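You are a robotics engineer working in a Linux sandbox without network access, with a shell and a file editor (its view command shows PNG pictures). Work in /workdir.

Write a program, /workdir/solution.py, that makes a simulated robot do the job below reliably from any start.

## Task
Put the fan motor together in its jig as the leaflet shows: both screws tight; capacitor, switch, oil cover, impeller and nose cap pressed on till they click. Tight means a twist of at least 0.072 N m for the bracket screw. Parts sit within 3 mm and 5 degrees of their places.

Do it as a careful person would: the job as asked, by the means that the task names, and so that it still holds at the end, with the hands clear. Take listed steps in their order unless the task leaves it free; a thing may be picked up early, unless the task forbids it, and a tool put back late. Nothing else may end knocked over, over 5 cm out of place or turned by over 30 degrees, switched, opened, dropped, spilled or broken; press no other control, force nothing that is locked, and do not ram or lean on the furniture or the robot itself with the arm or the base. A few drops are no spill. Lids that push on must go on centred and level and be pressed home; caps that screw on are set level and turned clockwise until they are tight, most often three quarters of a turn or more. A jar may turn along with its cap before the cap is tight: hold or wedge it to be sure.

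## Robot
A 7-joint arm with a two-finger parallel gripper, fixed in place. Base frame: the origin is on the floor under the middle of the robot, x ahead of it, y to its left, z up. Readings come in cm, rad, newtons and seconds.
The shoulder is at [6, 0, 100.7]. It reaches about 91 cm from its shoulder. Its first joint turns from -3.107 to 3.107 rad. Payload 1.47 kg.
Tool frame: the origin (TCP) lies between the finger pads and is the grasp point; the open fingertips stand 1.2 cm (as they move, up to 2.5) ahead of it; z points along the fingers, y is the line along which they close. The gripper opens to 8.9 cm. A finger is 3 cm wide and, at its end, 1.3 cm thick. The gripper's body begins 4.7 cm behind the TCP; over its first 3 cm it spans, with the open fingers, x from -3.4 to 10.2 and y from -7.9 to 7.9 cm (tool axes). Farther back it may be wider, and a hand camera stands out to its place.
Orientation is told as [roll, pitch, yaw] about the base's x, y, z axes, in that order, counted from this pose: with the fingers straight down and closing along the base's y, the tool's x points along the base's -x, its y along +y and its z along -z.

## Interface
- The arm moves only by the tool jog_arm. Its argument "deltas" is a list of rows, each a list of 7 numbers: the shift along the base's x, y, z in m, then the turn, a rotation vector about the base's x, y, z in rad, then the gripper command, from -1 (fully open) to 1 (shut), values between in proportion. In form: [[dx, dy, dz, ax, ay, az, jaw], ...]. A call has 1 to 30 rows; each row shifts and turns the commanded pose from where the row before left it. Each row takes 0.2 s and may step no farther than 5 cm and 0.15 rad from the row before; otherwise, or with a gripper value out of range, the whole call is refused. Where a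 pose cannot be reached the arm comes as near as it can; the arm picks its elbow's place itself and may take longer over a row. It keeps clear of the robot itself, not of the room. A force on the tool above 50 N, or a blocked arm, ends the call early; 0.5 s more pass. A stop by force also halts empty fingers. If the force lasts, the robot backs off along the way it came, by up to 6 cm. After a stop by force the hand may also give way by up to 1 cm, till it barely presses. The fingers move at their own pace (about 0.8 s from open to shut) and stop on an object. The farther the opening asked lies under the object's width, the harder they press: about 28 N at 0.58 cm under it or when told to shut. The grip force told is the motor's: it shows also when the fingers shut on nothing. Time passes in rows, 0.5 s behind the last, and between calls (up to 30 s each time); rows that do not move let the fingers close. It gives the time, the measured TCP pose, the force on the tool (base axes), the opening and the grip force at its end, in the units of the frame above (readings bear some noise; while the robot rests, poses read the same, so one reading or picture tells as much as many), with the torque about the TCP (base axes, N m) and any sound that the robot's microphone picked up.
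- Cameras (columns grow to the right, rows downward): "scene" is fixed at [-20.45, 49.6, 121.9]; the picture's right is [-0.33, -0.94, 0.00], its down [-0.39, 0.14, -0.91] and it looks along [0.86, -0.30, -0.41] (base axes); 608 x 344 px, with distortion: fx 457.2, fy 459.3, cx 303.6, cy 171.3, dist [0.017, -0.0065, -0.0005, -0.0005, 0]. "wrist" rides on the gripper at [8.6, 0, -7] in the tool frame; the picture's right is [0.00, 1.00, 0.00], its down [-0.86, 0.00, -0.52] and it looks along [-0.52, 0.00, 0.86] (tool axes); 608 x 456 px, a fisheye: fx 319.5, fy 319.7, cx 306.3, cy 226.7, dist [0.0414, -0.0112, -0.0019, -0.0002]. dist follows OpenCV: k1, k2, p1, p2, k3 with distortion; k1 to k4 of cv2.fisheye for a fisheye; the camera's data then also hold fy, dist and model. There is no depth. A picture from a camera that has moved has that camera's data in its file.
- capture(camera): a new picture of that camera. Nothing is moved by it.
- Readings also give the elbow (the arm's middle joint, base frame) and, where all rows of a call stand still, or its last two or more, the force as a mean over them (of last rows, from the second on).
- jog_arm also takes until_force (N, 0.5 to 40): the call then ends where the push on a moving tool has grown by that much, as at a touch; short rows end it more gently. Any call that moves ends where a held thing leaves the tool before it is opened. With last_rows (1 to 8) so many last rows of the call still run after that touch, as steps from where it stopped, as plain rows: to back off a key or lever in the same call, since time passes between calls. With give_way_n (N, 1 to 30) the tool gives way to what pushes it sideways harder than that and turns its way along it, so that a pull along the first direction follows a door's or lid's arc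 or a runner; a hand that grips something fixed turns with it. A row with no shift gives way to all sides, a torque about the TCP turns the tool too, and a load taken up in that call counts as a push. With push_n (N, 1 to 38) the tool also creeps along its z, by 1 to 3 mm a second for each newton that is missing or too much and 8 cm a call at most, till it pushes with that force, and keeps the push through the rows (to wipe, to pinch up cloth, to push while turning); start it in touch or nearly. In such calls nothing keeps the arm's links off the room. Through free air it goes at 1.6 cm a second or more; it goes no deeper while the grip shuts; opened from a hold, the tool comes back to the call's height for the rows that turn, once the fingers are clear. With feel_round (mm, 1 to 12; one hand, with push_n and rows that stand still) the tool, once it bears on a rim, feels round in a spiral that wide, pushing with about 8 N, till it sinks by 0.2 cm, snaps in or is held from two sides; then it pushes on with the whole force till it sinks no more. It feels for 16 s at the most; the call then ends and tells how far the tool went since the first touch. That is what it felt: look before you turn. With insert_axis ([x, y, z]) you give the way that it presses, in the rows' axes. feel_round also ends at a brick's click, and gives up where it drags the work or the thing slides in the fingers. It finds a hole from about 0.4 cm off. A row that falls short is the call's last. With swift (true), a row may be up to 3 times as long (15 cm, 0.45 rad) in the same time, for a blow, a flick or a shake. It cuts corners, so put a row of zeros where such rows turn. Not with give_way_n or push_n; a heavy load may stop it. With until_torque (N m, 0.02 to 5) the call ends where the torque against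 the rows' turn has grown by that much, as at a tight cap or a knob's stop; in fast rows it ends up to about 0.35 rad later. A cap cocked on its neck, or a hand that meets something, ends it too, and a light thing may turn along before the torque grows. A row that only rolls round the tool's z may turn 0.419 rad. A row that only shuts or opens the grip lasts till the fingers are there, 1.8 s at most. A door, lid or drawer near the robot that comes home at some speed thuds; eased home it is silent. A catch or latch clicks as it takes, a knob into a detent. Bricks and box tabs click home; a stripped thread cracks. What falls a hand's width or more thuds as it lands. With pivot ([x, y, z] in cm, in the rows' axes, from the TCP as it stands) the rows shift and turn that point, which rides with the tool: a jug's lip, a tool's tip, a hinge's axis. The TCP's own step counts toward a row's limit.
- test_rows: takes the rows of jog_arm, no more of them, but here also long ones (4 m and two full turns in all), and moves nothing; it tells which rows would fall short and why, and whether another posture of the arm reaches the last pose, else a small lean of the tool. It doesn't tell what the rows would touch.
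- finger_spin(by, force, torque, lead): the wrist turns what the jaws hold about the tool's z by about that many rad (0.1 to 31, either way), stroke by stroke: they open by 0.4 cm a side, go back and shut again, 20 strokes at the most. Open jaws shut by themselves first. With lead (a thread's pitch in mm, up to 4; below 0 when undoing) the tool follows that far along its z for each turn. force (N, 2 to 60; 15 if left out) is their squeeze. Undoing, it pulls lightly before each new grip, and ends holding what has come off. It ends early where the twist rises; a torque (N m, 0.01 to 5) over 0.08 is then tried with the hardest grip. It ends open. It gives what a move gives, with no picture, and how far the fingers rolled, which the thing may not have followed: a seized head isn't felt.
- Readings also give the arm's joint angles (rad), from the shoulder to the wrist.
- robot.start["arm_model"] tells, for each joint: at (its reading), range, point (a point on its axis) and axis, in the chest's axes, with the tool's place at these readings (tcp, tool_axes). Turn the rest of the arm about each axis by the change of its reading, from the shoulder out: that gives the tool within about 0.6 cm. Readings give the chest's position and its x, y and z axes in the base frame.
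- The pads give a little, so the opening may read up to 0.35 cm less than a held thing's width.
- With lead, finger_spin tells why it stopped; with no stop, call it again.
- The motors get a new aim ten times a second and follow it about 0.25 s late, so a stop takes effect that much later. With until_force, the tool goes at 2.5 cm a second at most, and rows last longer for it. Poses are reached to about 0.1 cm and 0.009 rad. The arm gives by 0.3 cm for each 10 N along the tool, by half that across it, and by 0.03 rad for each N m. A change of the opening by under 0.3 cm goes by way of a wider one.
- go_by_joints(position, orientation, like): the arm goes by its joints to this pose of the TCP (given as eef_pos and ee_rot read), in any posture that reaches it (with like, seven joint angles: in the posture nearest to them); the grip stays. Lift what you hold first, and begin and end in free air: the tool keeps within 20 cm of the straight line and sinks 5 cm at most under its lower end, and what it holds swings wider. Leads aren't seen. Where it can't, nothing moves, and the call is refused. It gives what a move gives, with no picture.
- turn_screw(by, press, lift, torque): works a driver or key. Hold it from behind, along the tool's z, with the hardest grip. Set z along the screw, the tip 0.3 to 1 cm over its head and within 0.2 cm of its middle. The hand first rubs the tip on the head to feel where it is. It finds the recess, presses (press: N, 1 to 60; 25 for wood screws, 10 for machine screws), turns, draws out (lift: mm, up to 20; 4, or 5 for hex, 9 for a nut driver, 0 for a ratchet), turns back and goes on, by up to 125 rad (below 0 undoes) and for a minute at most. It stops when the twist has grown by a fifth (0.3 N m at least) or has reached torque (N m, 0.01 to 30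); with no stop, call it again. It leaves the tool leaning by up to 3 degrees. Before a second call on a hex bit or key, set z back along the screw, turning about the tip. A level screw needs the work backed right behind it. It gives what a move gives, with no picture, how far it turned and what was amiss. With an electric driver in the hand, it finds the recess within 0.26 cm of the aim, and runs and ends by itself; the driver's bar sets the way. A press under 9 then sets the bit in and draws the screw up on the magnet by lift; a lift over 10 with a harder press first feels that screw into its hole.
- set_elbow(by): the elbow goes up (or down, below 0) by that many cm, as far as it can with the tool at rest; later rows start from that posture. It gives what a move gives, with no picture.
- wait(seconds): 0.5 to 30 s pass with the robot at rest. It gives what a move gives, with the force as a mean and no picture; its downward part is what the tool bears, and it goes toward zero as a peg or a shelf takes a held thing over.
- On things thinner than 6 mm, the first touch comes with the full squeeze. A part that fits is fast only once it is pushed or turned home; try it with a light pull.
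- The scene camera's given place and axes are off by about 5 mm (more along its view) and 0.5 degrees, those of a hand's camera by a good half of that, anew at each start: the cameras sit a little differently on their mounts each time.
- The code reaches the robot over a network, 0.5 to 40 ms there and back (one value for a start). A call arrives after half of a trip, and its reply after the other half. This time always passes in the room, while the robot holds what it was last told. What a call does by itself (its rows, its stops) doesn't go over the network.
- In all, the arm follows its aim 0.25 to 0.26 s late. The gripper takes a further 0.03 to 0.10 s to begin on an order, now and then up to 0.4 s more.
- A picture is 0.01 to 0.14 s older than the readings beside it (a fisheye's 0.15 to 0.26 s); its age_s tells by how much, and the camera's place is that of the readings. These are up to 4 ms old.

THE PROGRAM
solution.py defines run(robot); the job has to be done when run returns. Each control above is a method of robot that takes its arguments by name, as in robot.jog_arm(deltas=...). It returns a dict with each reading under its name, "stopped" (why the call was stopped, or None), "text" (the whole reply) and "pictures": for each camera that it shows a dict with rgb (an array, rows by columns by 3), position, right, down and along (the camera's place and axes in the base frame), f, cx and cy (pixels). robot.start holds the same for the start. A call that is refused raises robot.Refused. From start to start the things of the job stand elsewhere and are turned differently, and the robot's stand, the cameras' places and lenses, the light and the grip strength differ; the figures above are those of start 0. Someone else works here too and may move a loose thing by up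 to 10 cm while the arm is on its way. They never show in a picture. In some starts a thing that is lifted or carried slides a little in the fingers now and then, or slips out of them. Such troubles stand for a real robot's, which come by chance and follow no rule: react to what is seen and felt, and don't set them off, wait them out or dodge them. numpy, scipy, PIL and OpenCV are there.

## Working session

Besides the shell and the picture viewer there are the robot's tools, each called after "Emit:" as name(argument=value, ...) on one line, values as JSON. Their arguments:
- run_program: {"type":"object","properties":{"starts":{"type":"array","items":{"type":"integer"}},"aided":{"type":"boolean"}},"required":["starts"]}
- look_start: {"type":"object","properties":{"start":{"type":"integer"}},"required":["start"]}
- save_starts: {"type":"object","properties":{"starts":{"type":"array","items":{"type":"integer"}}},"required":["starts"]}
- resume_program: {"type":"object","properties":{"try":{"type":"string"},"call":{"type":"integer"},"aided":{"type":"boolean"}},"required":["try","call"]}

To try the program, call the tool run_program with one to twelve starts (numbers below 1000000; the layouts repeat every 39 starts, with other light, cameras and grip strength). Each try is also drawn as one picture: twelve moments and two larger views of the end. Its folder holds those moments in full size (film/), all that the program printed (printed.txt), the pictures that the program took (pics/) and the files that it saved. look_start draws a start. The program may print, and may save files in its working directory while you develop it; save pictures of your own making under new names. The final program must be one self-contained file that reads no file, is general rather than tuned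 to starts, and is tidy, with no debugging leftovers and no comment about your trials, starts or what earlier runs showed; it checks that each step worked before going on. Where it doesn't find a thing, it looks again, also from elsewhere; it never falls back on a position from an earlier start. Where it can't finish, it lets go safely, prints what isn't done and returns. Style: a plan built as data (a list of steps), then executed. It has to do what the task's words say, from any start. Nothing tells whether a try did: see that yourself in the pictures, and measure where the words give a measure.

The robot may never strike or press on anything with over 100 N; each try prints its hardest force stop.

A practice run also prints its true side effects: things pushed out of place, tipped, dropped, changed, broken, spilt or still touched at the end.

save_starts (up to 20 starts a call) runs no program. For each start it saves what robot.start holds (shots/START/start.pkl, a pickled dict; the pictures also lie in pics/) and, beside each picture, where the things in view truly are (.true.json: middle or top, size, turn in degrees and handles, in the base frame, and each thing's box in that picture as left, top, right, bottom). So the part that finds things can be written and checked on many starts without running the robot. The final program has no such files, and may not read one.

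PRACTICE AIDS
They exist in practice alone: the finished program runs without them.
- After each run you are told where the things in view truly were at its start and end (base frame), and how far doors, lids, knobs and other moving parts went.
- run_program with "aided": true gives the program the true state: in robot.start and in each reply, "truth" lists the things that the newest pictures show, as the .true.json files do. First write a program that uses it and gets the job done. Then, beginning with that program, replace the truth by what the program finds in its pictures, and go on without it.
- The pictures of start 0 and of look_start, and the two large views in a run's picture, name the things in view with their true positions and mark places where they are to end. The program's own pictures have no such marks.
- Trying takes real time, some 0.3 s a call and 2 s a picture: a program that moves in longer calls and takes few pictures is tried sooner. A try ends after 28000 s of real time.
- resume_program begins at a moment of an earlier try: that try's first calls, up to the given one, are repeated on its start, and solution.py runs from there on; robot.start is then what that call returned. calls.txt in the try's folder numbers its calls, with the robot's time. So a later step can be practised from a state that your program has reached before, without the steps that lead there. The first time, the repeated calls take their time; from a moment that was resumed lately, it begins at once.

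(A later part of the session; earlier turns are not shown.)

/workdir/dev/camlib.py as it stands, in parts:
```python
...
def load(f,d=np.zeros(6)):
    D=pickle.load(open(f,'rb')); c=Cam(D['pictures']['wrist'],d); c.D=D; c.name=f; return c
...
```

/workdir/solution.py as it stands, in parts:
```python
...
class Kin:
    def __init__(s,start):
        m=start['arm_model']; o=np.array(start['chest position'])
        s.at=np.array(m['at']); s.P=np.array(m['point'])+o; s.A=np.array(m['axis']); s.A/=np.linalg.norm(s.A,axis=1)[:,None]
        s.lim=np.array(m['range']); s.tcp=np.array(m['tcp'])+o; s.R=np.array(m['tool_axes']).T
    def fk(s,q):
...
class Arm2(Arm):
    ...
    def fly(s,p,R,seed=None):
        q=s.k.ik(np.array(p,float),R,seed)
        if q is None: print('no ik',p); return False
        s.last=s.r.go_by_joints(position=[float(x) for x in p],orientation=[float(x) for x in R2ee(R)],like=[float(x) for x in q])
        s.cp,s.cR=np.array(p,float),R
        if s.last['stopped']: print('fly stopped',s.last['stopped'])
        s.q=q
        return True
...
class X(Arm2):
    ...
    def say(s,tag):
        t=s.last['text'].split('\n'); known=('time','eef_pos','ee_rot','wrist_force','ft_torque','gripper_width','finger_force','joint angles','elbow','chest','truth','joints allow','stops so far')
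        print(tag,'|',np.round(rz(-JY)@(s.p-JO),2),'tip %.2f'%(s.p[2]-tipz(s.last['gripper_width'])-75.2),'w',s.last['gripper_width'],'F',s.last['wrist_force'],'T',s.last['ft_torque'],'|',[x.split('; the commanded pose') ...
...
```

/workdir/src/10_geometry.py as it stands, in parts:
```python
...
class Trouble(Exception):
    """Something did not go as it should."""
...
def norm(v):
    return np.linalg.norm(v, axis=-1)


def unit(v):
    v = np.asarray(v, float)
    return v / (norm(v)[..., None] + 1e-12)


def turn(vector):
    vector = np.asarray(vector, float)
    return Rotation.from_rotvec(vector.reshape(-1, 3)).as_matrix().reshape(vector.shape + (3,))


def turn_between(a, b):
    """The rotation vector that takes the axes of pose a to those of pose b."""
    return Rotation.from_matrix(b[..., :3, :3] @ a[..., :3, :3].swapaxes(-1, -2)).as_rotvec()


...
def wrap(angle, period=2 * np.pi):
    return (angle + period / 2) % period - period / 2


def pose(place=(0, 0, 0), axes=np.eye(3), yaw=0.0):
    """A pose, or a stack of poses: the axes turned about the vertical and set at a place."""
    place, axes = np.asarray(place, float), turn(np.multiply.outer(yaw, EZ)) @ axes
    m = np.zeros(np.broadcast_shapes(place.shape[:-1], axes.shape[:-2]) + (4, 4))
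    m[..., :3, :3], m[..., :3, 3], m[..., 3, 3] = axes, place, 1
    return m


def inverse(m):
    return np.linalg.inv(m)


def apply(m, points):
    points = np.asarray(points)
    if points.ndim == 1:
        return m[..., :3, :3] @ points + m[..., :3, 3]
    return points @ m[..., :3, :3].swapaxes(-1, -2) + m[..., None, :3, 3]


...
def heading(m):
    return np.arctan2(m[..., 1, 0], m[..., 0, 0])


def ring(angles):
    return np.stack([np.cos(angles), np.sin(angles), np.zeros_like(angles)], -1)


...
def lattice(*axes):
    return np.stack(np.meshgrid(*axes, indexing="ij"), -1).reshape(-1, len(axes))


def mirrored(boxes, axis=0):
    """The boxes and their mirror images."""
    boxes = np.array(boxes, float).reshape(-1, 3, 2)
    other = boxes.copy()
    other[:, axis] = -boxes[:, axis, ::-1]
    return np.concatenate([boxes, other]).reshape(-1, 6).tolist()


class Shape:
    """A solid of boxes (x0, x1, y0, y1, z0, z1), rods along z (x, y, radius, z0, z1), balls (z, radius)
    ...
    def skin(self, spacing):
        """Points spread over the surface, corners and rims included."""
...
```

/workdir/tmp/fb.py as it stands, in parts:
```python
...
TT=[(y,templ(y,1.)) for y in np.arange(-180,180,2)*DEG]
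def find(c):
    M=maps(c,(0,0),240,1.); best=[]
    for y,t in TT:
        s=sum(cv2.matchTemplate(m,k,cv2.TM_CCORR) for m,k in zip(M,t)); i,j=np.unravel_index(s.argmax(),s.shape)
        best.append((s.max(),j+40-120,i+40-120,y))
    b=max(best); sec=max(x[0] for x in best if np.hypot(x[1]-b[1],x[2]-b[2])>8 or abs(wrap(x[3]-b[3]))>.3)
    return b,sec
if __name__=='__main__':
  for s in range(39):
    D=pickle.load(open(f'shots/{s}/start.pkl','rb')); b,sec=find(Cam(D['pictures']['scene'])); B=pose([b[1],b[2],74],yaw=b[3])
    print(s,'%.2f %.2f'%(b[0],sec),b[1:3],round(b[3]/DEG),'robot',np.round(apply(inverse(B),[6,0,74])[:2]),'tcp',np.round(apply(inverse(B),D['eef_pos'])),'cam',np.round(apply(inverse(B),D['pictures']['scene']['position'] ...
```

```bash
cd /workdir; cat > src/20_kit.py <<'E'


# ---------------------------------------------------------------- the kit

TABLE = 74.0


@dataclass(eq=False)
class Kind:
    """What a kind of thing looks like, how it can lie, and where the fingers can hold it."""
    shape: Shape
    colours: tuple = ()
    folds: int = 1          # how many ways round its z look alike; 0 for a round thing
    downs: tuple = ()       # its own directions that can point down when it rests


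def corner_screws(x, y, top):
    return [(sx * (x - 0.6), sy * (y - 0.6), 0.26, 0, top + 0.02) for sx in (-1, 1) for sy in (-1, 1)]


def pair(x, y, radius, z0, z1, middle=0.0):
    return [(middle - x, y, radius, z0, z1), (middle + x, y, radius, z0, z1)]


def tube(radius, bore, height):
    return Shape(rods=[(0, 0, radius, 0, height)], bores=[(0, 0, bore, 0, height)])


BLADE = np.array([(1.5, 0.9, 1.1), (3.4, 2.6, 1.17), (4.38, 3.04, 1.14), (5.7, 2.5, 1.06), (6.57, 0.93, 0.76),
                  (6.57, -0.93, 0.53), (5.7, -2.5, 0.33), (4.38, -3.04, 0.2), (3.4, -2.6, 0.19), (1.5, -0.9, 0.2)])

JIG = Kind(Shape([(-6.98, 6.98, -6.47, 6.47, 0, 1.2)] + mirrored([
    (1.38, 6, 2.36, 3.24, 1.2, 1.8), (5.14, 6, -3.25, 2.36, 1.2, 1.8), (4.02, 5.14, -3.25, -2.35, 1.2, 1.8)]),
    bores=corner_screws(6.98, 6.47, 1.2)))
HOLDER = Kind(Shape([(-7.52, 7.52, -2.27, 2.27, 0, 2.07)], pair(2.15, 0, 0.36, 2.07, 3.04, 2.64),
                    [(-4.52, 0, 0.55, 0, 2.07)] + corner_screws(7.5, 2.25, 2.07)))
STRIP = Kind(Shape([(-6.02, 6.02, -1.52, 1.52, 0, 1.17)], bores=corner_screws(6, 1.5, 1.17)
                   + pair(0.7, 0, 0.21, 0, 1.17, -2.73) + pair(0.5, 0, 0.21, 0, 1.17, 3.15)))
FOOT = Kind(Shape(
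    [(-4.98, 4.98, -2.19, 2.19, 0, 1.21), (-1.67, 1.67, -5.37, -2.19, 0, 0.42), (-1.52, 1.52, -5.31, -3.68, 0.42, 1.28),
     (-1.18, 1.18, 2.19, 5.38, 0, 0.42), (-1.12, 1.12, 3.81, 5.38, 0.42, 1.28)],
    pair(4, 0, 0.59, 1.97, 5.59) + pair(4, 0, 0.86, 1.21, 1.97),
    [(0, 0, 0.94, 0.4, 1.21)] + pair(4, 0, 0.23, 4, 5.59) + pair(0.71, -4.5, 0.22, 0.6, 1.28)
    + pair(0.5, 4.6, 0.22, 0.6, 1.28)))
CAPACITOR = Kind(Shape([(-1.68, 1.68, -0.71, 0.71, 0.68, 3.17)], pair(0.7, 0, 0.08, 0, 0.68)))
SWITCH = Kind(Shape([(-1, 1, -0.75, 0.75, 0.68, 2.67)], pair(0.5, 0, 0.08, 0, 0.68) + [(0, 0, 0.31, 2.67, 3.17)]))
PLAIN_BUSH = Kind(tube(0.87, 0.55, 1.6))
STATOR = Kind(Shape(rods=[(0, 0, 2.79, 0.47, 3.06)] + pair(4, 0, 0.94, 0.47, 3.0),
                    bores=[(0, 0, 1.51, 0.47, 3.06)] + pair(4, 0, 0.72, 0.47, 3.0)))
ROTOR = Kind(Shape(rods=[(0, 0, 0.5, 0, 1.63), (0, 0, 1.35, 1.63, 3.84), (0, 0, 0.49, 3.84, 7.32),
                         (0, 0, 0.29, 7.32, 10.6)]))
SPACER = Kind(tube(0.8, 0.53, 1.02))
TOP_BRACKET = Kind(Shape([(-5, 5, -1.5, 1.5, 0.55, 1.33)],
                         bores=[(0, 0, 0.91, 0.55, 1.33)] + pair(4, 0, 0.32, 0.55, 1.33)))
SCREW = Kind(Shape(rods=[(0, 0, 0.24, 0, 1.63), (0, 0, 0.44, 1.63, 1.99)]))
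FLANGED_BUSH = Kind(Shape(rods=[(0, 0, 0.84, 0, 0.9), (0, 0, 1.25, 0.9, 1.71)], bores=[(0, 0, 0.54, 0, 1.71)]))
OIL_COVER = Kind(tube(1.6, 0.53, 1.22))
IMPELLER = Kind(Shape(rods=[(0, 0, 1.6, 0, 2.18)], bores=[(0, 0, 0.37, 0, 2.18)],
                      sheets=[BLADE @ turn(EZ * a * DEG).T for a in (0, 120, 240)]))
NOSE_CAP = Kind(Shape(rods=[(0, 0, 1.11, 0, 1.1)], balls=[(1.08, 1.06)]))

FIXTURES = {"jig": (JIG, (0, 0)), "holder": (HOLDER, (17.5, 10.0)), "strip": (STRIP, (16.5, 4.3))}
E
cat > src/30_arm.py <<'E'


# ---------------------------------------------------------------- the arm and its hand

WIDE_OPEN = 8.85
LENS = pose((8.6, 0, -7), turn(-31.2 * DEG * EY) @ turn(90 * DEG * EZ))


def fingertip(opening):
    """How far the fingertips stand ahead of the TCP."""
    return np.sqrt(5.5 ** 2 - (opening / 2 - 0.9035) ** 2) - 3.004


def aimed(bearing, tilt):
    """Tool axes with the camera's side towards a bearing and the fingers leaning that way by a tilt."""
    return turn(np.multiply.outer(bearing, EZ)) @ turn(np.multiply.outer(tilt, -EY)) @ np.diag([1.0, -1, -1])


@cache
def fingers(opening):
    side, tip = opening / 2, fingertip(opening)
    return Shape(mirrored([(-1.52, 1.52, side, side + 1.3, tip - 1.3, tip),
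                           (-1.52, 1.52, side, side + 1.7, tip - 3.8, tip - 1.3),
                           (-1.52, 1.52, side + 0.3, side + 4.3, tip - 7, tip - 3.8)], axis=1))


PALM = Shape([(-3.8, 3.8, -5.6, 5.6, -15, -4.3), (-1.8, 1.8, -8.9, 8.9, -10, -4.5),
              (3.8, 11.3, -2.8, 2.8, -14, -6.5), (-6.1, -3.8, -2.1, 2.1, -13, -7.6)], [(0, 0, 4.5, -28, -15)])
JOINT = Shape(balls=[(0, 6.5)])


@cache
def hand_points(opening):
    """Points on the hand, in the tool's axes."""
    return np.concatenate([fingers(opening).skin(0.5), PALM.skin(1.3)]).astype(np.float32)


class Chain:
    """The arm's kinematics. Solutions keep the third joint at zero, the elbow above the arm's line."""

    def __init__(self, start):
        model = start["arm_model"]
        chest = pose(start["chest position"], np.transpose(start["chest axes"]))
        self.home, self.range = np.array(model["at"]), np.array(model["range"])
        self.points, self.axes = apply(chest, model["point"]), unit(model["axis"]) @ chest[:3, :3].T
        self.tool = chest @ pose(model["tcp"], np.transpose(model["tool_axes"]))
        self.shoulder = self.points[0]

    def forward(self, joints):
        """The tool's poses, and the joints' places and axes, for rows of joint angles."""
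        frame, points, axes = np.tile(np.eye(4), (len(joints), 1, 1)), [], []
        for point, axis, angle in zip(self.points, self.axes, (joints - self.home).T):
            points.append(apply(frame, point))
            axes.append(frame[:, :3, :3] @ axis)
            r = turn(np.outer(angle, axis))
            frame = frame @ pose(point - r @ point, r)
        return frame @ self.tool, np.stack(points, 1), np.stack(axes, 1)

    def solve(self, tools, seed=None):
        """Joint angles for a stack of tool poses, and which of them the arm reaches with ease."""
        if seed is None:
            wrist = apply(tools, -25 * EZ) - self.shoulder
            bearing = np.arctan2(wrist[:, 1], wrist[:, 0])
            out = ring(bearing)
            forearm = out * np.cos(0.75) - EZ * np.sin(0.75)
            along = tools[:, :3, 2]
            bend = np.arccos((forearm * along).sum(1).clip(-1, 1))
            bend *= np.where((np.cross(forearm, along) * np.cross(EZ, out)).sum(1) < -0.25, -1, 1)
            joints = np.zeros((len(tools), 7)) + (0, 0.4, 0, 1.7, 0, 0, 0)
            joints[:, 0], joints[:, 5] = bearing, bend
            joints[:, 6] = wrap(bearing - heading(tools))
        else:
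            joints = np.zeros((len(tools), 7)) + seed
            joints[:, 2] = 0
        free, busy = [0, 1, 3, 4, 5, 6], np.arange(len(tools))
        for _ in range(30):
            reached, points, axes = self.forward(joints[busy])
            error = np.c_[(tools[busy, :3, 3] - reached[:, :3, 3]) / 30, turn_between(reached, tools[busy])]
            left = np.abs(error).max(1) > 5e-4
            busy = busy[left]
            if not len(busy):
                break
            slope = np.concatenate([np.cross(axes, reached[:, None, :3, 3] - points) / 30, axes], 2)[left][:, free]
            step = np.linalg.solve(slope @ slope.swapaxes(1, 2) + 1e-4 * np.eye(6), slope @ error[left, :, None])[..., 0]
            joints[np.ix_(busy, free)] += step * np.minimum(1, 0.5 / np.abs(step).max(1, keepdims=True))
        joints[:, 4:] = wrap(joints[:, 4:])
        easy = ((joints > self.range[:, 0] + 0.12) & (joints < self.range[:, 1] - 0.12)).all(1)
        easy &= (np.abs(joints[:, 5]) > 0.22) & (joints[:, 3] > 0.6) & (np.abs(joints[:, 4]) < 2.2)
        easy[busy] = False
        return joints, easy

    def link_points(self, joints):
        """Points on the wrist and the forearm."""
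        points = self.forward(joints)[1]
        wrist, forearm = points[:, 5], unit(points[:, 3] - points[:, 5])
        return np.concatenate([(wrist + forearm * d)[:, None] + JOINT.skin(3.0) for d in (0, 9, 18)], 1)


class Arm:
    """Moves the arm and keeps its last readings."""

    READINGS = np.diag([-1.0, 1, -1])

    def __init__(self, robot):
        self.robot, self.chain, self.reply = robot, Chain(robot.start), robot.start
        self.aim, self.jaw = self.tool, -1.0

    @property
    def tool(self):
        return pose(self.reply["eef_pos"], Rotation.from_euler("xyz", self.reply["ee_rot"]).as_matrix() @ self.READINGS)

    @property
    def joints(self):
        return np.array(self.reply["joint angles"])

    @property
    def opening(self):
        return self.reply["gripper_width"]

    def call(self, control, **arguments):
        """Works a control and tells why it stopped early, if it did."""
        try:
            self.reply = getattr(self.robot, control)(**arguments)
        except self.robot.Refused as refusal:
            raise Trouble(f"the robot refused: {refusal}") from None
        if self.reply["stopped"]:
            self.aim = self.tool
        return self.reply["stopped"]

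    def jog(self, goal, step=3.0, **guards):
        """Moves in a straight line."""
        shift, twist = goal[:3, 3] - self.aim[:3, 3], turn_between(self.aim, goal)
        count = int(max(1, np.ceil(norm(shift) / step), np.ceil(norm(twist) / 0.14)))
        rows = [[*(shift / count / 100).tolist(), *(twist / count).tolist(), self.jaw]] * count
        for first in range(0, count, 30):
            if self.call("jog_arm", deltas=rows[first:first + 30], **guards):
                return self.reply["stopped"]
        self.aim = goal
        return None

    def swing(self, goal, joints):
        """Moves by the joints."""
        angles = Rotation.from_matrix(goal[:3, :3] @ self.READINGS).as_euler("xyz")
        self.aim = goal
        return self.call("go_by_joints", position=goal[:3, 3].tolist(), orientation=angles.tolist(),
                         like=joints.tolist())

    def grip(self, opening):
        """Opens the fingers so far; at zero they squeeze."""
        self.jaw = float(np.clip(1 - (opening + 0.05) / 4.45, -1, 1)) if opening else 1.0
        self.call("jog_arm", deltas=[[0.0] * 6 + [self.jaw]])

    def picture(self, camera="wrist"):
        self.call("wait", seconds=0.5)
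        return self.robot.capture(camera=camera)["pictures"][camera]
E
cat > src/40_view.py <<'E'


# ---------------------------------------------------------------- pictures

class View:
    """A picture, with the camera's pose and the hand that stands in its way."""

    def __init__(self, picture, tool=None, opening=WIDE_OPEN, mount=np.eye(4)):
        self.rgb, self.tool, self.fingers = picture["rgb"], tool, fingers(round(opening, 1))
        self.focal = np.array([picture["f"], picture.get("fy", picture["f"])])
        self.centre = np.array([picture["cx"], picture["cy"]])
        self.lens, self.fisheye = picture.get("dist", np.zeros(5)), picture.get("model") == "fisheye"
        axes = Rotation.from_matrix(np.transpose([picture[k] for k in ("right", "down", "along")])).as_matrix()
        self.told = pose(picture["position"], axes)
        self.pose = self.told @ mount

    @property
    def eye(self):
        return self.pose[:3, 3]

    def project(self, points):
        """Pixels of points; those far off the axis land outside the picture."""
        local = (points - self.eye) @ self.pose[:3, :3]
        radius = np.hypot(local[..., 0], local[..., 1]) + 1e-9
        angle, k = np.arctan2(radius, local[..., 2]), self.lens
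        if self.fisheye:
            square = angle.clip(0, 1.3) ** 2
            spread = angle * (1 + square * (k[0] + square * (k[1] + square * (k[2] + square * k[3]))))
        else:
            flat = np.tan(angle.clip(0, 1.0))
            spread = flat * (1 + k[0] * flat ** 2 + k[1] * flat ** 4)
        return local[..., :2] * (spread / radius)[..., None] * self.focal + self.centre

    @staticmethod
    def sample(image, pixels, method=cv2.INTER_LINEAR):
        pixels = pixels.astype(np.float32)
        return cv2.remap(image, pixels[..., 0], pixels[..., 1], method)
E
cat > dev/survey.py <<'E'

import pickle
exec(open('/workdir/tmp/fb.py').read().split("if __name__")[0].replace("def find","def fb_find"),FB:={})
def run(robot):
    arm=Arm(robot); b,sec=FB['fb_find'](FB['Cam'](robot.start['pictures']['scene'])); B=pose([b[1],b[2],74],yaw=b[3]); out=[]
    H,T,D=lattice(np.arange(24)*15*DEG,np.array([0,15,30,40,50,60])*DEG,[1,1.15,1.35]).T
    def safe(tools,q):
        P=apply(inverse(B),np.concatenate([apply(tools,hand_points(8.85)[::5]),arm.chain.link_points(q)],1))
        return ((P[...,2]>12.5)&(P[...,0]<np.where(P[...,1]<-2,27.5,31))&(P[...,1]<20+.7*P[...,2])&((P[...,0]>-27)|(P[...,2]>15))).all(1)
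    def view(target,dist,bearing,tilt):
        R=aimed(H,T); ray=R@LENS[:3,:3]@unit([0,-.2,1]); tools=pose(apply(B,target)-ray*(dist*D)[:,None]-R@LENS[:3,3],R)
        q,ok=arm.chain.solve(tools); ok&=safe(tools,q)
        cost=np.abs(wrap(H-bearing-b[3]))+2*np.abs(T-tilt)+3*(D-1)+100*~ok
        for i in np.argsort(cost)[:30]:
            if not ok[i]: break
            path=np.linspace(arm.joints,q[i],20)[3:]
            if not safe(arm.chain.forward(path)[0],path).all():
                up=pose(apply(B,[0,-3,28]),aimed(b[3]+90*DEG,0.)); qu,_=arm.chain.solve(up[None]); path=np.linspace(qu[0],q[i],20)
                if not safe(arm.chain.forward(path)[0],path).all(): continue
                arm.swing(up,qu[0])
            s=arm.swing(tools[i],q[i]); p=arm.robot.wait(seconds=.5); arm.reply=p; c=robot.capture(camera='wrist')
            out.append({**p,**c}); out[-1]['like']=q[i]
            if s: print(s)
            return
        print('no view',target)
    for u,v in ((-21,-2),(-7,-2),(7,-2),(21,-2),(21,15),(7,15),(-7,15),(-21,15)): view([u,v,0],28,90*DEG,20*DEG)
    view([3,3,1],25,180*DEG,0); view([14,5,1],25,0,10*DEG); view([3,3,1],25,90*DEG,50*DEG)
    pickle.dump((B,robot.start,out),open('survey.pkl','wb'))
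E
cat src/10* src/20* src/30* src/40* dev/survey.py > solution.py; python - <<'E'
exec(open('/workdir/solution.py').read())
import time
np.set_printoptions(suppress=True,precision=2)
print(LENS)
s=pickle.load(open('/workdir/shots/3/start.pkl','rb')); ch=Chain(s)
for t in (-30,0,20,40,50,60,70):
    r=np.arange(25,95,2.); tools=pose(np.c_[r+6,r*0,r*0+77],aimed(0.,t*DEG)); t0=time.time(); q,ok=ch.solve(tools); print(t,r[ok],q[ok][-1],'%.3f'%(time.time()-t0))
print(len(hand_points(3.0)),len(JOINT.skin(3.)))
E
```

```text
[[ 0.   -0.86 -0.52  8.6 ]
 [ 1.    0.    0.    0.  ]
 [ 0.   -0.52  0.86 -7.  ]
 [ 0.    0.    0.    1.  ]]
-30 [25. 27. 29. 31. 33. 35. 37. 39. 41. 43. 45. 47. 49. 51. 53. 55. 57.] [-0.    1.09  0.    0.91 -0.    1.66 -0.  ] 0.073
0 [25. 27. 29. 31. 33. 35. 37. 39. 41. 43. 45. 47. 49. 51. 53. 55. 57. 59.
 61. 63. 65. 67. 69. 71.] [-0.    1.14  0.    0.83  0.    1.17 -0.  ] 0.067
20 [63. 65. 67. 69. 71. 73. 75. 77. 79.] [-0.    1.22  0.    0.82  0.    0.76 -0.  ] 0.070
40 [37. 39. 41. 43. 45. 47. 49. 51. 53. 55. 57. 59. 61. 63. 65. 67. 83. 85.] [-0.    1.37  0.    0.72  0.    0.35 -0.  ] 0.051
50 [35. 37. 39. 41. 43. 45. 47. 49. 51. 53. 55. 57. 59. 61. 63. 65. 67. 69.
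 71. 73. 75. 77. 79.] [-0.    1.09  0.    1.41 -0.   -0.23  0.  ] 0.051
60 [43. 45. 47. 49. 51. 53. 55. 57. 59. 61. 63. 65. 67. 69. 71. 73. 75. 77.
 79. 81. 83. 85.] [-0.    1.39  0.    0.95 -0.   -0.24  0.  ] 0.050
70 [51. 53. 55. 57. 59. 61. 63. 65. 67. 69. 71. 73. 75. 77. 79. 81. 83. 85.] [-0.    1.51  0.    0.85 -0.   -0.44  0.  ] 0.051
2242 67
```

```bash
cd /workdir; python - <<'E'
s=open('src/30_arm.py').read()
a=s.index("    def solve(self"); b=s.index("    def link_points")
s=s[:a]+'''    def solve(self, tools, seed=None):
        """Joint angles for a stack of tool poses, and which of them the arm reaches with ease."""
        joints = np.zeros((len(tools), 7)) + ((0, 0.5, 0, 1.9, 0, 0, 0) if seed is None else seed)
        if seed is None:
            wrist = apply(tools, -25 * EZ) - self.shoulder
            bearing = np.arctan2(wrist[:, 1], wrist[:, 0])
            joints[:, 0], joints[:, 6] = bearing, wrap(bearing - np.arctan2(-tools[:, 0, 1], tools[:, 1, 1]) + np.pi)
            joints[:, 5] = 0.5 - np.arctan2((tools[:, :3, 2] * ring(bearing)).sum(1), -tools[:, 2, 2])
        straight = np.array([0, 0, 6e-4, 0, 2e-4, 0, 0])
        busy, miss = np.arange(len(tools)), np.ones(len(tools))
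        for _ in range(30):
            reached, points, axes = self.forward(joints[busy])
            error = np.c_[(tools[busy, :3, 3] - reached[:, :3, 3]) / 30, turn_between(reached, tools[busy])]
            slope = np.concatenate([np.cross(axes, reached[:, None, :3, 3] - points) / 30, axes], 2)
            pull = slope @ error[..., None] - (straight * joints[busy])[..., None]
            step = np.linalg.solve(slope @ slope.swapaxes(1, 2) + np.diag(straight + 3e-4), pull)[..., 0]
            size = np.abs(step).max(1)
            joints[busy] += step * np.minimum(1, 0.4 / (size + 1e-9))[:, None]
            miss[busy] = norm(error)
            busy = busy[size > 4e-3]
            if not len(busy):
                break
        joints[:, 6] = wrap(joints[:, 6])
        inside = ((joints > self.range[:, 0] + 0.1) & (joints < self.range[:, 1] - 0.1)).all(1)
        return joints, inside & (miss < 8e-3) & (joints[:, 3] > 0.7) & (np.abs(joints[:, [2, 4]]) < (1.1, 2.2)).all(1)

'''+s[b:]
s=s.replace('"""The arm\'s kinematics. Solutions keep the third joint at zero, the elbow above the arm\'s line."""','"""The arm\'s kinematics. Solutions twist the upper arm and the forearm as little as they can."""')
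s=s.replace('''        wrist, forearm = points[:, 5], unit(points[:, 3] - points[:, 5])
        return np.concatenate([(wrist + forearm * d)[:, None] + JOINT.skin(3.0) for d in (0, 9, 18)], 1)''','''        wrist, elbow = points[:, 5, None], points[:, 3, None]
        return np.concatenate([wrist + t * (elbow - wrist) + JOINT.skin(3.0) for t in (0, 0.3, 1)], 1)''').replace("Points on the wrist and the forearm.","Points on the wrist, the forearm and the elbow.")
s=s.replace("wrap(bearing - np.arctan2(-tools[:, 0, 1], tools[:, 1, 1]) + np.pi)","wrap(bearing - np.arctan2(tools[:, 0, 1], -tools[:, 1, 1]))")
open('src/30_arm.py','w').write(s)
E
cat src/10* src/20* src/30* src/40* dev/survey.py > solution.py; python - <<'E'
exec(open('/workdir/solution.py').read())
import time
np.set_printoptions(suppress=True,precision=2,linewidth=200)
s=pickle.load(open('/workdir/shots/3/start.pkl','rb')); ch=Chain(s)
r=np.arange(25,95,2.)
for h in (0,15,45,90,135,160):
  for t in (-30,0,20,40,60,70):
    tools=pose(np.c_[r+6,r*0,r*0+77],aimed(h*DEG,t*DEG)); t0=time.time(); q,ok=ch.solve(tools); print(h,t,''.join('#' if o else '.' for o in ok),q[15],'%.3f'%(time.time()-t0))
E
```

```text
0 -30 #################.................. [-0.    0.98  0.    1.12 -0.    1.57 -0.  ] 0.057
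0 0 ########################........... [-0.    0.54  0.    1.91  0.    0.69 -0.  ] 0.069
0 20 ....########################....... [-0.    0.44  0.    2.24  0.    0.11 -0.  ] 0.079
0 40 .....##########################.... [-0.    0.53  0.    2.42 -0.   -0.51 -0.  ] 0.071
0 60 ........#######################.... [-0.    0.79  0.    2.42 -0.   -1.12 -0.  ] 0.069
0 70 ............###################.... [-0.    0.95 -0.    2.35 -0.   -1.38 -0.  ] 0.079
15 -30 #################.................. [ 0.06  0.96 -0.02  1.15 -0.09  1.54 -0.19] 0.075
15 0 ########################........... [-0.    0.54  0.    1.91  0.    0.69 -0.26] 0.062
15 20 ############################....... [-0.15  0.45  0.16  2.22  0.21  0.14 -0.49] 0.068
15 40 .....#########################..... [-0.33  0.56  0.17  2.38 -0.49 -0.47  0.03] 0.058
15 60 .......########################.... [-0.23  0.8   0.03  2.37 -0.45 -1.07 -0.04] 0.057
15 70 ...........##################.#.... [-0.19  0.96 -0.01  2.3  -0.45 -1.33 -0.04] 0.061
45 -30 ###################................ [ 0.17  0.85 -0.07  1.37 -0.27  1.35 -0.55] 0.058
45 0 ########################........... [-0.    0.54  0.    1.91  0.    0.69 -0.79] 0.074
45 20 .##########################........ [-0.21  0.47  0.18  2.12  0.52  0.37 -1.31] 0.070
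45 40 .###########################....... [-1.11  0.84  0.96  2.27 -0.07  0.02 -1.15] 0.066
45 60 ......#############.#########...... [-1.4   1.31  1.07  2.3  -0.41 -0.07 -1.25] 0.073
45 70 ........#######.........#####...... [-1.52  1.56  1.11  2.28 -0.39 -0.03 -1.48] 0.077
90 -30 #######################............ [ 0.29  0.62 -0.13  1.82 -0.58  0.89 -0.99] 0.073
90 0 ########################........... [-0.    0.54  0.    1.91  0.    0.69 -1.57] 0.069
90 20 ########################........... [-0.2   0.58  0.1   1.86  0.42  0.79 -1.99] 0.074
90 40 #######################............ [-0.36  0.69  0.15  1.75  0.7   1.02 -2.28] 0.071
90 60 ######################............. [-0.5   0.87  0.19  1.6   0.85  1.29 -2.43] 0.067
90 70 .####################.............. [-0.55  0.98  0.22  1.5   0.91  1.43 -2.46] 0.074
135 -30 .###########################....... [ 0.27  0.48 -0.23  2.14 -1.    0.34 -1.36] 0.066
135 0 ########################........... [ 0.    0.54  0.    1.91  0.    0.69 -2.36] 0.064
135 20 #####################.............. [-0.13  0.72  0.05  1.58  0.21  1.12 -2.56] 0.065
135 40 #################.................. [-0.22  1.02  0.08  1.11  0.32  1.6  -2.6 ] 0.076
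135 60 .#############..................... [-0.27  1.54  0.15  0.3   0.43  2.18 -2.47] 0.070
135 70 .############...................... [-0.31  1.59  0.19  0.3   0.45  2.29 -2.45] 0.070
160 -30 ..............###############...... [ 0.57  0.53 -0.49  2.32  0.17 -0.12 -2.77] 0.067
160 0 ########################........... [ 0.    0.54  0.    1.91  0.    0.69 -2.79] 0.067
160 20 ...#################............... [-0.06  0.77  0.02  1.47  0.09  1.23 -2.88] 0.068
160 40 .........######.................... [-0.1   1.23  0.04  0.7   0.15  1.88 -2.87] 0.073
160 60 .........###....................... [-0.13  1.52  0.08  0.3   0.18  2.33 -2.83] 0.075
160 70 ........##......................... [-0.15  1.56  0.1   0.3   0.19  2.46 -2.82] 0.072
```

```bash
cd /workdir; python - <<'E'
s=open('src/30_arm.py').read()
a=s.index("    def solve(self"); b=s.index("        straight = ")
s=s[:a]+'''    def guess(self, tools):
        """Rough joint angles for tool poses, with the elbow up."""
        wrist = apply(tools, -25 * EZ) - self.shoulder
        bearing = np.arctan2(wrist[:, 1], wrist[:, 0])
        lift = ((norm(wrist[:, :2]) - 33) / 32).clip(-0.2, 1.2)
        ahead, left, up = (turn(np.outer(-bearing, EZ)) @ tools[:, :3, 2:3])[..., 0].T
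        below = -ahead * np.cos(lift) - up * np.sin(lift)
        bend = np.copysign(np.arcsin(np.hypot(left, below).clip(0, 1)), below)
        twist = np.arctan2(left * np.sign(bend), np.abs(below) + 0.1)
        joints = np.c_[bearing, 0.4 + 0.3 * lift, 0 * lift, 2.4 - 0.7 * lift, twist, bend, 0 * lift]
        roll = self.forward(joints)[0][:, :3, :2].swapaxes(1, 2) @ tools[:, :3, :2]
        joints[:, 6] = np.arctan2(roll[:, 1, 0] - roll[:, 0, 1], roll[:, 0, 0] + roll[:, 1, 1])
        return joints

    def solve(self, tools, seed=None):
        """Joint angles for a stack of tool poses, and which of them the arm reaches with ease."""
        joints = self.guess(tools) if seed is None else np.zeros((len(tools), 7)) + seed
'''+s[b:]
s=s.replace("straight = np.array([0, 0, 6e-4, 0, 2e-4, 0, 0])","straight = np.array([0, 0, 8e-4, 0, 1.5e-4, 0, 0])").replace("< (1.1, 2.2)","< (0.8, 2.2)")
open('src/30_arm.py','w').write(s)
E
cat src/10* src/20* src/30* src/40* dev/survey.py > solution.py; python - <<'E'
exec(open('/workdir/solution.py').read())
import time
np.set_printoptions(suppress=True,precision=2,linewidth=200)
s=pickle.load(open('/workdir/shots/3/start.pkl','rb')); ch=Chain(s)
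r=np.arange(25,95,2.)
for h in (0,15,30,45,160):
  for t in (-30,20,40,60):
    tools=pose(np.c_[r+6,r*0,r*0+77],aimed(h*DEG,t*DEG)); t0=time.time(); q,ok=ch.solve(tools); print(h,t,''.join('#' if o else '.' for o in ok),q[15],'%.3f'%(time.time()-t0))
E
```

```text
0 -30 #################.................. [-0.    0.98 -0.    1.12 -0.    1.57 -0.  ] 0.065
0 20 ....########################....... [-0.    0.44  0.    2.24  0.    0.11 -0.  ] 0.060
0 40 .....##########################.... [-0.    0.53  0.    2.42 -0.   -0.51 -0.  ] 0.049
0 60 ........#######################.... [-0.    0.79  0.    2.42 -0.   -1.12 -0.  ] 0.051
15 -30 #################.................. [ 0.05  0.96 -0.01  1.15 -0.1   1.54 -0.19] 0.067
15 20 ..###..#####################....... [-0.09  0.45  0.1   2.22  0.31  0.15 -0.57] 0.068
15 40 .....#########################..... [-0.28  0.56  0.09  2.37 -0.56 -0.48  0.12] 0.077
15 60 .......########################.... [-0.21  0.8   0.01  2.37 -0.46 -1.08 -0.03] 0.061
30 -30 ##################................. [ 0.11  0.91 -0.02  1.24 -0.19  1.47 -0.37] 0.069
30 20 ######...##################........ [-0.11  0.46  0.11  2.17  0.53  0.25 -1.04] 0.070
30 40 ...###########################..... [-0.35  0.65  0.    2.12 -1.35 -0.52  0.58] 0.061
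30 60 ##########################..###.... [-0.36  0.84 -0.01  2.21 -0.94 -1.    0.08] 0.068
45 -30 ###################................ [ 0.15  0.85 -0.04  1.37 -0.29  1.36 -0.54] 0.067
45 20 ######..###################........ [-0.13  0.47  0.1   2.11  0.59  0.39 -1.36] 0.073
45 40 ############################....... [-0.22  0.78 -0.2   1.83 -1.74 -0.77  0.83] 0.062
45 60 ..###########################...... [-0.36  0.94 -0.11  1.92 -1.37 -1.05  0.34] 0.063
160 -30 .........###...##############...... [ 0.58  0.53 -0.48  2.32  0.29 -0.12 -2.88] 0.066
160 20 ....################............... [-0.05  0.77  0.01  1.47  0.1   1.23 -2.88] 0.066
160 40 ..........#####.................... [-0.09  1.23  0.02  0.7   0.16  1.88 -2.87] 0.066
160 60 .........###....................... [-0.13  1.62  0.07  0.11  0.21  2.42 -2.81] 0.101
```

Emit:
run_program(starts=[3,0,20], aided=true)

```text
start 3: the program ran to its end; ended at 42 s after 34 calls; force stops 0; side effects: none; picture: runs/028_start3/film.png
truly, at the start (base frame, cm): motor foot bracket middle [17.2, 47.7, 76.8], turned 44.0 degrees; plain bush middle [29.6, 41.0, 74.8], turned -93.0 degrees; wound stator middle [32.5, 52.1, 75.8], turned -18.0 degrees; rotor middle [47.1, 28.0, 79.3], turned 175.0 degrees; shaft spacer middle [46.1, 13.2, 74.5], turned 61.0 degrees; motor top bracket middle [38.8, 58.9, 74.6], turned 121.0 degrees; flanged bush middle [55.9, 13.9, 74.8], turned 103.0 degrees; run capacitor middle [51.7, 33.0, 74.7], turned 50.0 degrees; bracket screw middle [45.1, 51.7, 75.0], turned 1.0 degrees; speed switch middle [48.4, 18.5, 74.7], turned 45.0 degrees; oil cover middle [66.8, 21.5, 74.6], turned -51.0 degrees; fan impeller middle [48.7, 44.0, 75.1], turned -45.0 degrees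; nose cap middle [41.8, 15.9, 75.0], turned 18.0 degrees; green cross screwdriver middle [64.5, 31.6, 75.5], turned -45.0 degrees; leaflet middle [63.8, 53.8, 87.3], turned -46.0 degrees
truly, at the end (base frame, cm): motor foot bracket middle [17.2, 47.7, 76.8], turned 44.0 degrees; plain bush middle [29.6, 41.0, 74.8], turned -93.0 degrees; wound stator middle [32.5, 52.1, 75.8], turned -18.0 degrees; rotor middle [47.1, 28.0, 79.3], turned 175.0 degrees; shaft spacer middle [46.1, 13.2, 74.5], turned 61.0 degrees; motor top bracket middle [38.8, 58.9, 74.6], turned 121.0 degrees; flanged bush middle [55.9, 13.9, 74.8], turned 103.0 degrees; run capacitor middle [51.7, 33.0, 74.7], turned 50.0 degrees; bracket screw middle [45.1, 51.7, 75.0], turned 1.0 degrees; bracket screw middle [62.1, 14.0, 75.0], turned 152.0 degrees; speed switch middle [48.4, 18.5, 74.7], turned 45.0 degrees; oil cover middle [66.8, 21.5, 74.6], turned -51.0 degrees; fan impeller middle [48.7, 44.0, 75.1], turned -45.0 degrees; nose cap middle [41.8, 15.9, 75.0], turned 18.0 degrees; green cross screwdriver middle [64.5, 31.6, 75.5], turned -45.0 degrees; leaflet middle [63.8, 53.8, 87.3], turned -46.0 degrees

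start 0: the program ran to its end; ended at 43 s after 34 calls; force stops 0; side effects: none; picture: runs/028_start0/film.png
truly, at the start (base frame, cm): motor foot bracket middle [36.8, 39.0, 76.8], turned 69.0 degrees; plain bush middle [71.5, 30.7, 74.8], turned 148.0 degrees; wound stator middle [54.4, 48.2, 75.8], turned -59.0 degrees; rotor middle [67.9, 14.3, 79.3], turned 82.0 degrees; shaft spacer middle [55.0, 16.5, 74.5], turned -55.0 degrees; motor top bracket middle [43.6, 52.4, 74.6], turned -123.0 degrees; flanged bush middle [67.1, 7.8, 74.8], turned 20.0 degrees; run capacitor middle [59.5, 14.5, 74.7], turned -156.0 degrees; bracket screw middle [60.5, 33.8, 75.0], turned -50.0 degrees; bracket screw middle [48.9, 35.5, 75.0], turned 104.0 degrees; speed switch middle [76.2, 12.5, 74.7], turned 69.0 degrees; oil cover middle [74.7, 8.9, 74.6], turned -50.0 degrees; fan impeller middle [66.3, 40.5, 75.1], turned -45.0 degrees; nose cap middle [84.6, 17.7, 75.0], turned 117.0 degrees
truly, at the end (base frame, cm): motor foot bracket middle [36.8, 39.0, 76.8], turned 69.0 degrees; plain bush middle [71.5, 30.7, 74.8], turned 148.0 degrees; wound stator middle [54.4, 48.2, 75.8], turned -59.0 degrees; rotor middle [67.9, 14.3, 79.3], turned 82.0 degrees; shaft spacer middle [55.0, 16.5, 74.5], turned -55.0 degrees; motor top bracket middle [43.6, 52.4, 74.6], turned -123.0 degrees; flanged bush middle [67.1, 7.8, 74.8], turned 20.0 degrees; run capacitor middle [59.5, 14.5, 74.7], turned -156.0 degrees; bracket screw middle [60.5, 33.8, 75.0], turned -50.0 degrees; bracket screw middle [48.9, 35.5, 75.0], turned 104.0 degrees; speed switch middle [76.2, 12.5, 74.7], turned 69.0 degrees; oil cover middle [74.7, 8.9, 74.6], turned -50.0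 degrees; fan impeller middle [66.3, 40.5, 75.1], turned -45.0 degrees; nose cap middle [84.6, 17.7, 75.0], turned 117.0 degrees; green cross screwdriver middle [81.0, 28.7, 75.5], turned -43.0 degrees; leaflet middle [80.5, 52.2, 87.3], turned -45.0 degrees

start 20: the program ran to its end; ended at 43 s after 34 calls; force stops 0; side effects: none; picture: runs/028_start20/film.png
truly, at the start (base frame, cm): motor foot bracket middle [34.2, 47.3, 76.8], turned -53.0 degrees; plain bush middle [35.6, 36.8, 74.8], turned 70.0 degrees; wound stator middle [44.0, 53.5, 75.8], turned -50.0 degrees; rotor middle [58.5, 32.7, 79.3], turned -166.0 degrees; shaft spacer middle [72.5, 18.9, 74.5], turned 169.0 degrees; motor top bracket middle [46.2, 62.1, 74.6], turned -28.0 degrees; flanged bush middle [60.0, 19.0, 74.8], turned 92.0 degrees; run capacitor middle [59.3, 12.7, 74.7], turned 133.0 degrees; bracket screw middle [41.8, 39.9, 75.0], turned 8.0 degrees; bracket screw middle [65.6, 20.6, 75.0], turned 87.0 degrees; speed switch middle [55.2, 25.8, 74.7], turned -39.0 degrees; oil cover middle [64.0, 10.0, 74.6], turned 40.0 degrees; fan impeller middle [59.3, 47.5, 75.1], turned -45.0 degrees; nose cap middle [63.6, 38.9, 75.0], turned -150.0 degrees
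truly, at the end (base frame, cm): motor foot bracket middle [34.2, 47.3, 76.8], turned -53.0 degrees; plain bush middle [35.6, 36.8, 74.8], turned 70.0 degrees; wound stator middle [44.0, 53.5, 75.8], turned -50.0 degrees; rotor middle [58.5, 32.7, 79.3], turned -166.0 degrees; shaft spacer middle [72.5, 18.9, 74.5], turned 169.0 degrees; motor top bracket middle [46.2, 62.1, 74.6], turned -28.0 degrees; flanged bush middle [60.0, 19.0, 74.8], turned 92.0 degrees; run capacitor middle [59.3, 12.7, 74.7], turned 133.0 degrees; bracket screw middle [41.8, 39.9, 75.0], turned 8.0 degrees; bracket screw middle [65.6, 20.6, 75.0], turned 87.0 degrees; speed switch middle [55.2, 25.8, 74.7], turned -39.0 degrees; oil cover middle [64.0, 10.0, 74.6], turned 40.0 degrees; fan impeller middle [59.3, 47.5, 75.1], turned -45.0 degrees; nose cap middle [63.6, 38.9, 75.0], turned -150.0 degrees; green cross screwdriver middle [73.2, 35.7, 75.5], turned -45.0 degrees; protection card middle [32.8, 66.3, 76.3], turned -45.0 degrees
```

```bash
cd /workdir; cat runs/028*/printed.txt; cat > dev/lib.py <<'E'
import glob,pickle,sys,time,os,json
for _f in sorted(glob.glob('/workdir/src/*.py')): exec(compile(open(_f).read(),_f,'exec'))
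np.set_printoptions(suppress=True,precision=3,linewidth=200)
def grid(ims,cols,out='/workdir/tmp/a.png',scale=1):
    if scale!=1: ims=[cv2.resize(i,None,fx=scale,fy=scale,interpolation=cv2.INTER_AREA if scale<1 else cv2.INTER_CUBIC) for i in ims]
    h=max(i.shape[0] for i in ims); w=max(i.shape[1] for i in ims)
    S=np.zeros(((len(ims)+cols-1)//cols*h,cols*w,3),np.uint8)
    for k,i in enumerate(ims): S[k//cols*h:k//cols*h+i.shape[0],k%cols*w:k%cols*w+i.shape[1]]=i
    cv2.imwrite(out,S[:,:,::-1])
def toolof(D): return pose(D['eef_pos'],Rotation.from_euler('xyz',D['ee_rot']).as_matrix()@Arm.READINGS)
def viewof(D,mount=np.eye(4)): return View(D['pictures']['wrist'],toolof(D),D['gripper_width'],mount)
def survey(s): return pickle.load(open(sorted(glob.glob(f'/workdir/runs/*_start{s}/survey.pkl'))[-1],'rb'))
E
python - <<'E'
exec(open('/workdir/dev/lib.py').read())
B,st,out=survey(0)
grid([D['pictures']['wrist']['rgb'] for D in out],4,scale=.66)
print(max(np.abs(np.array(D['joint angles'])-D['like']).max() for D in out))
E
```

```text
0.1454942826940063
```

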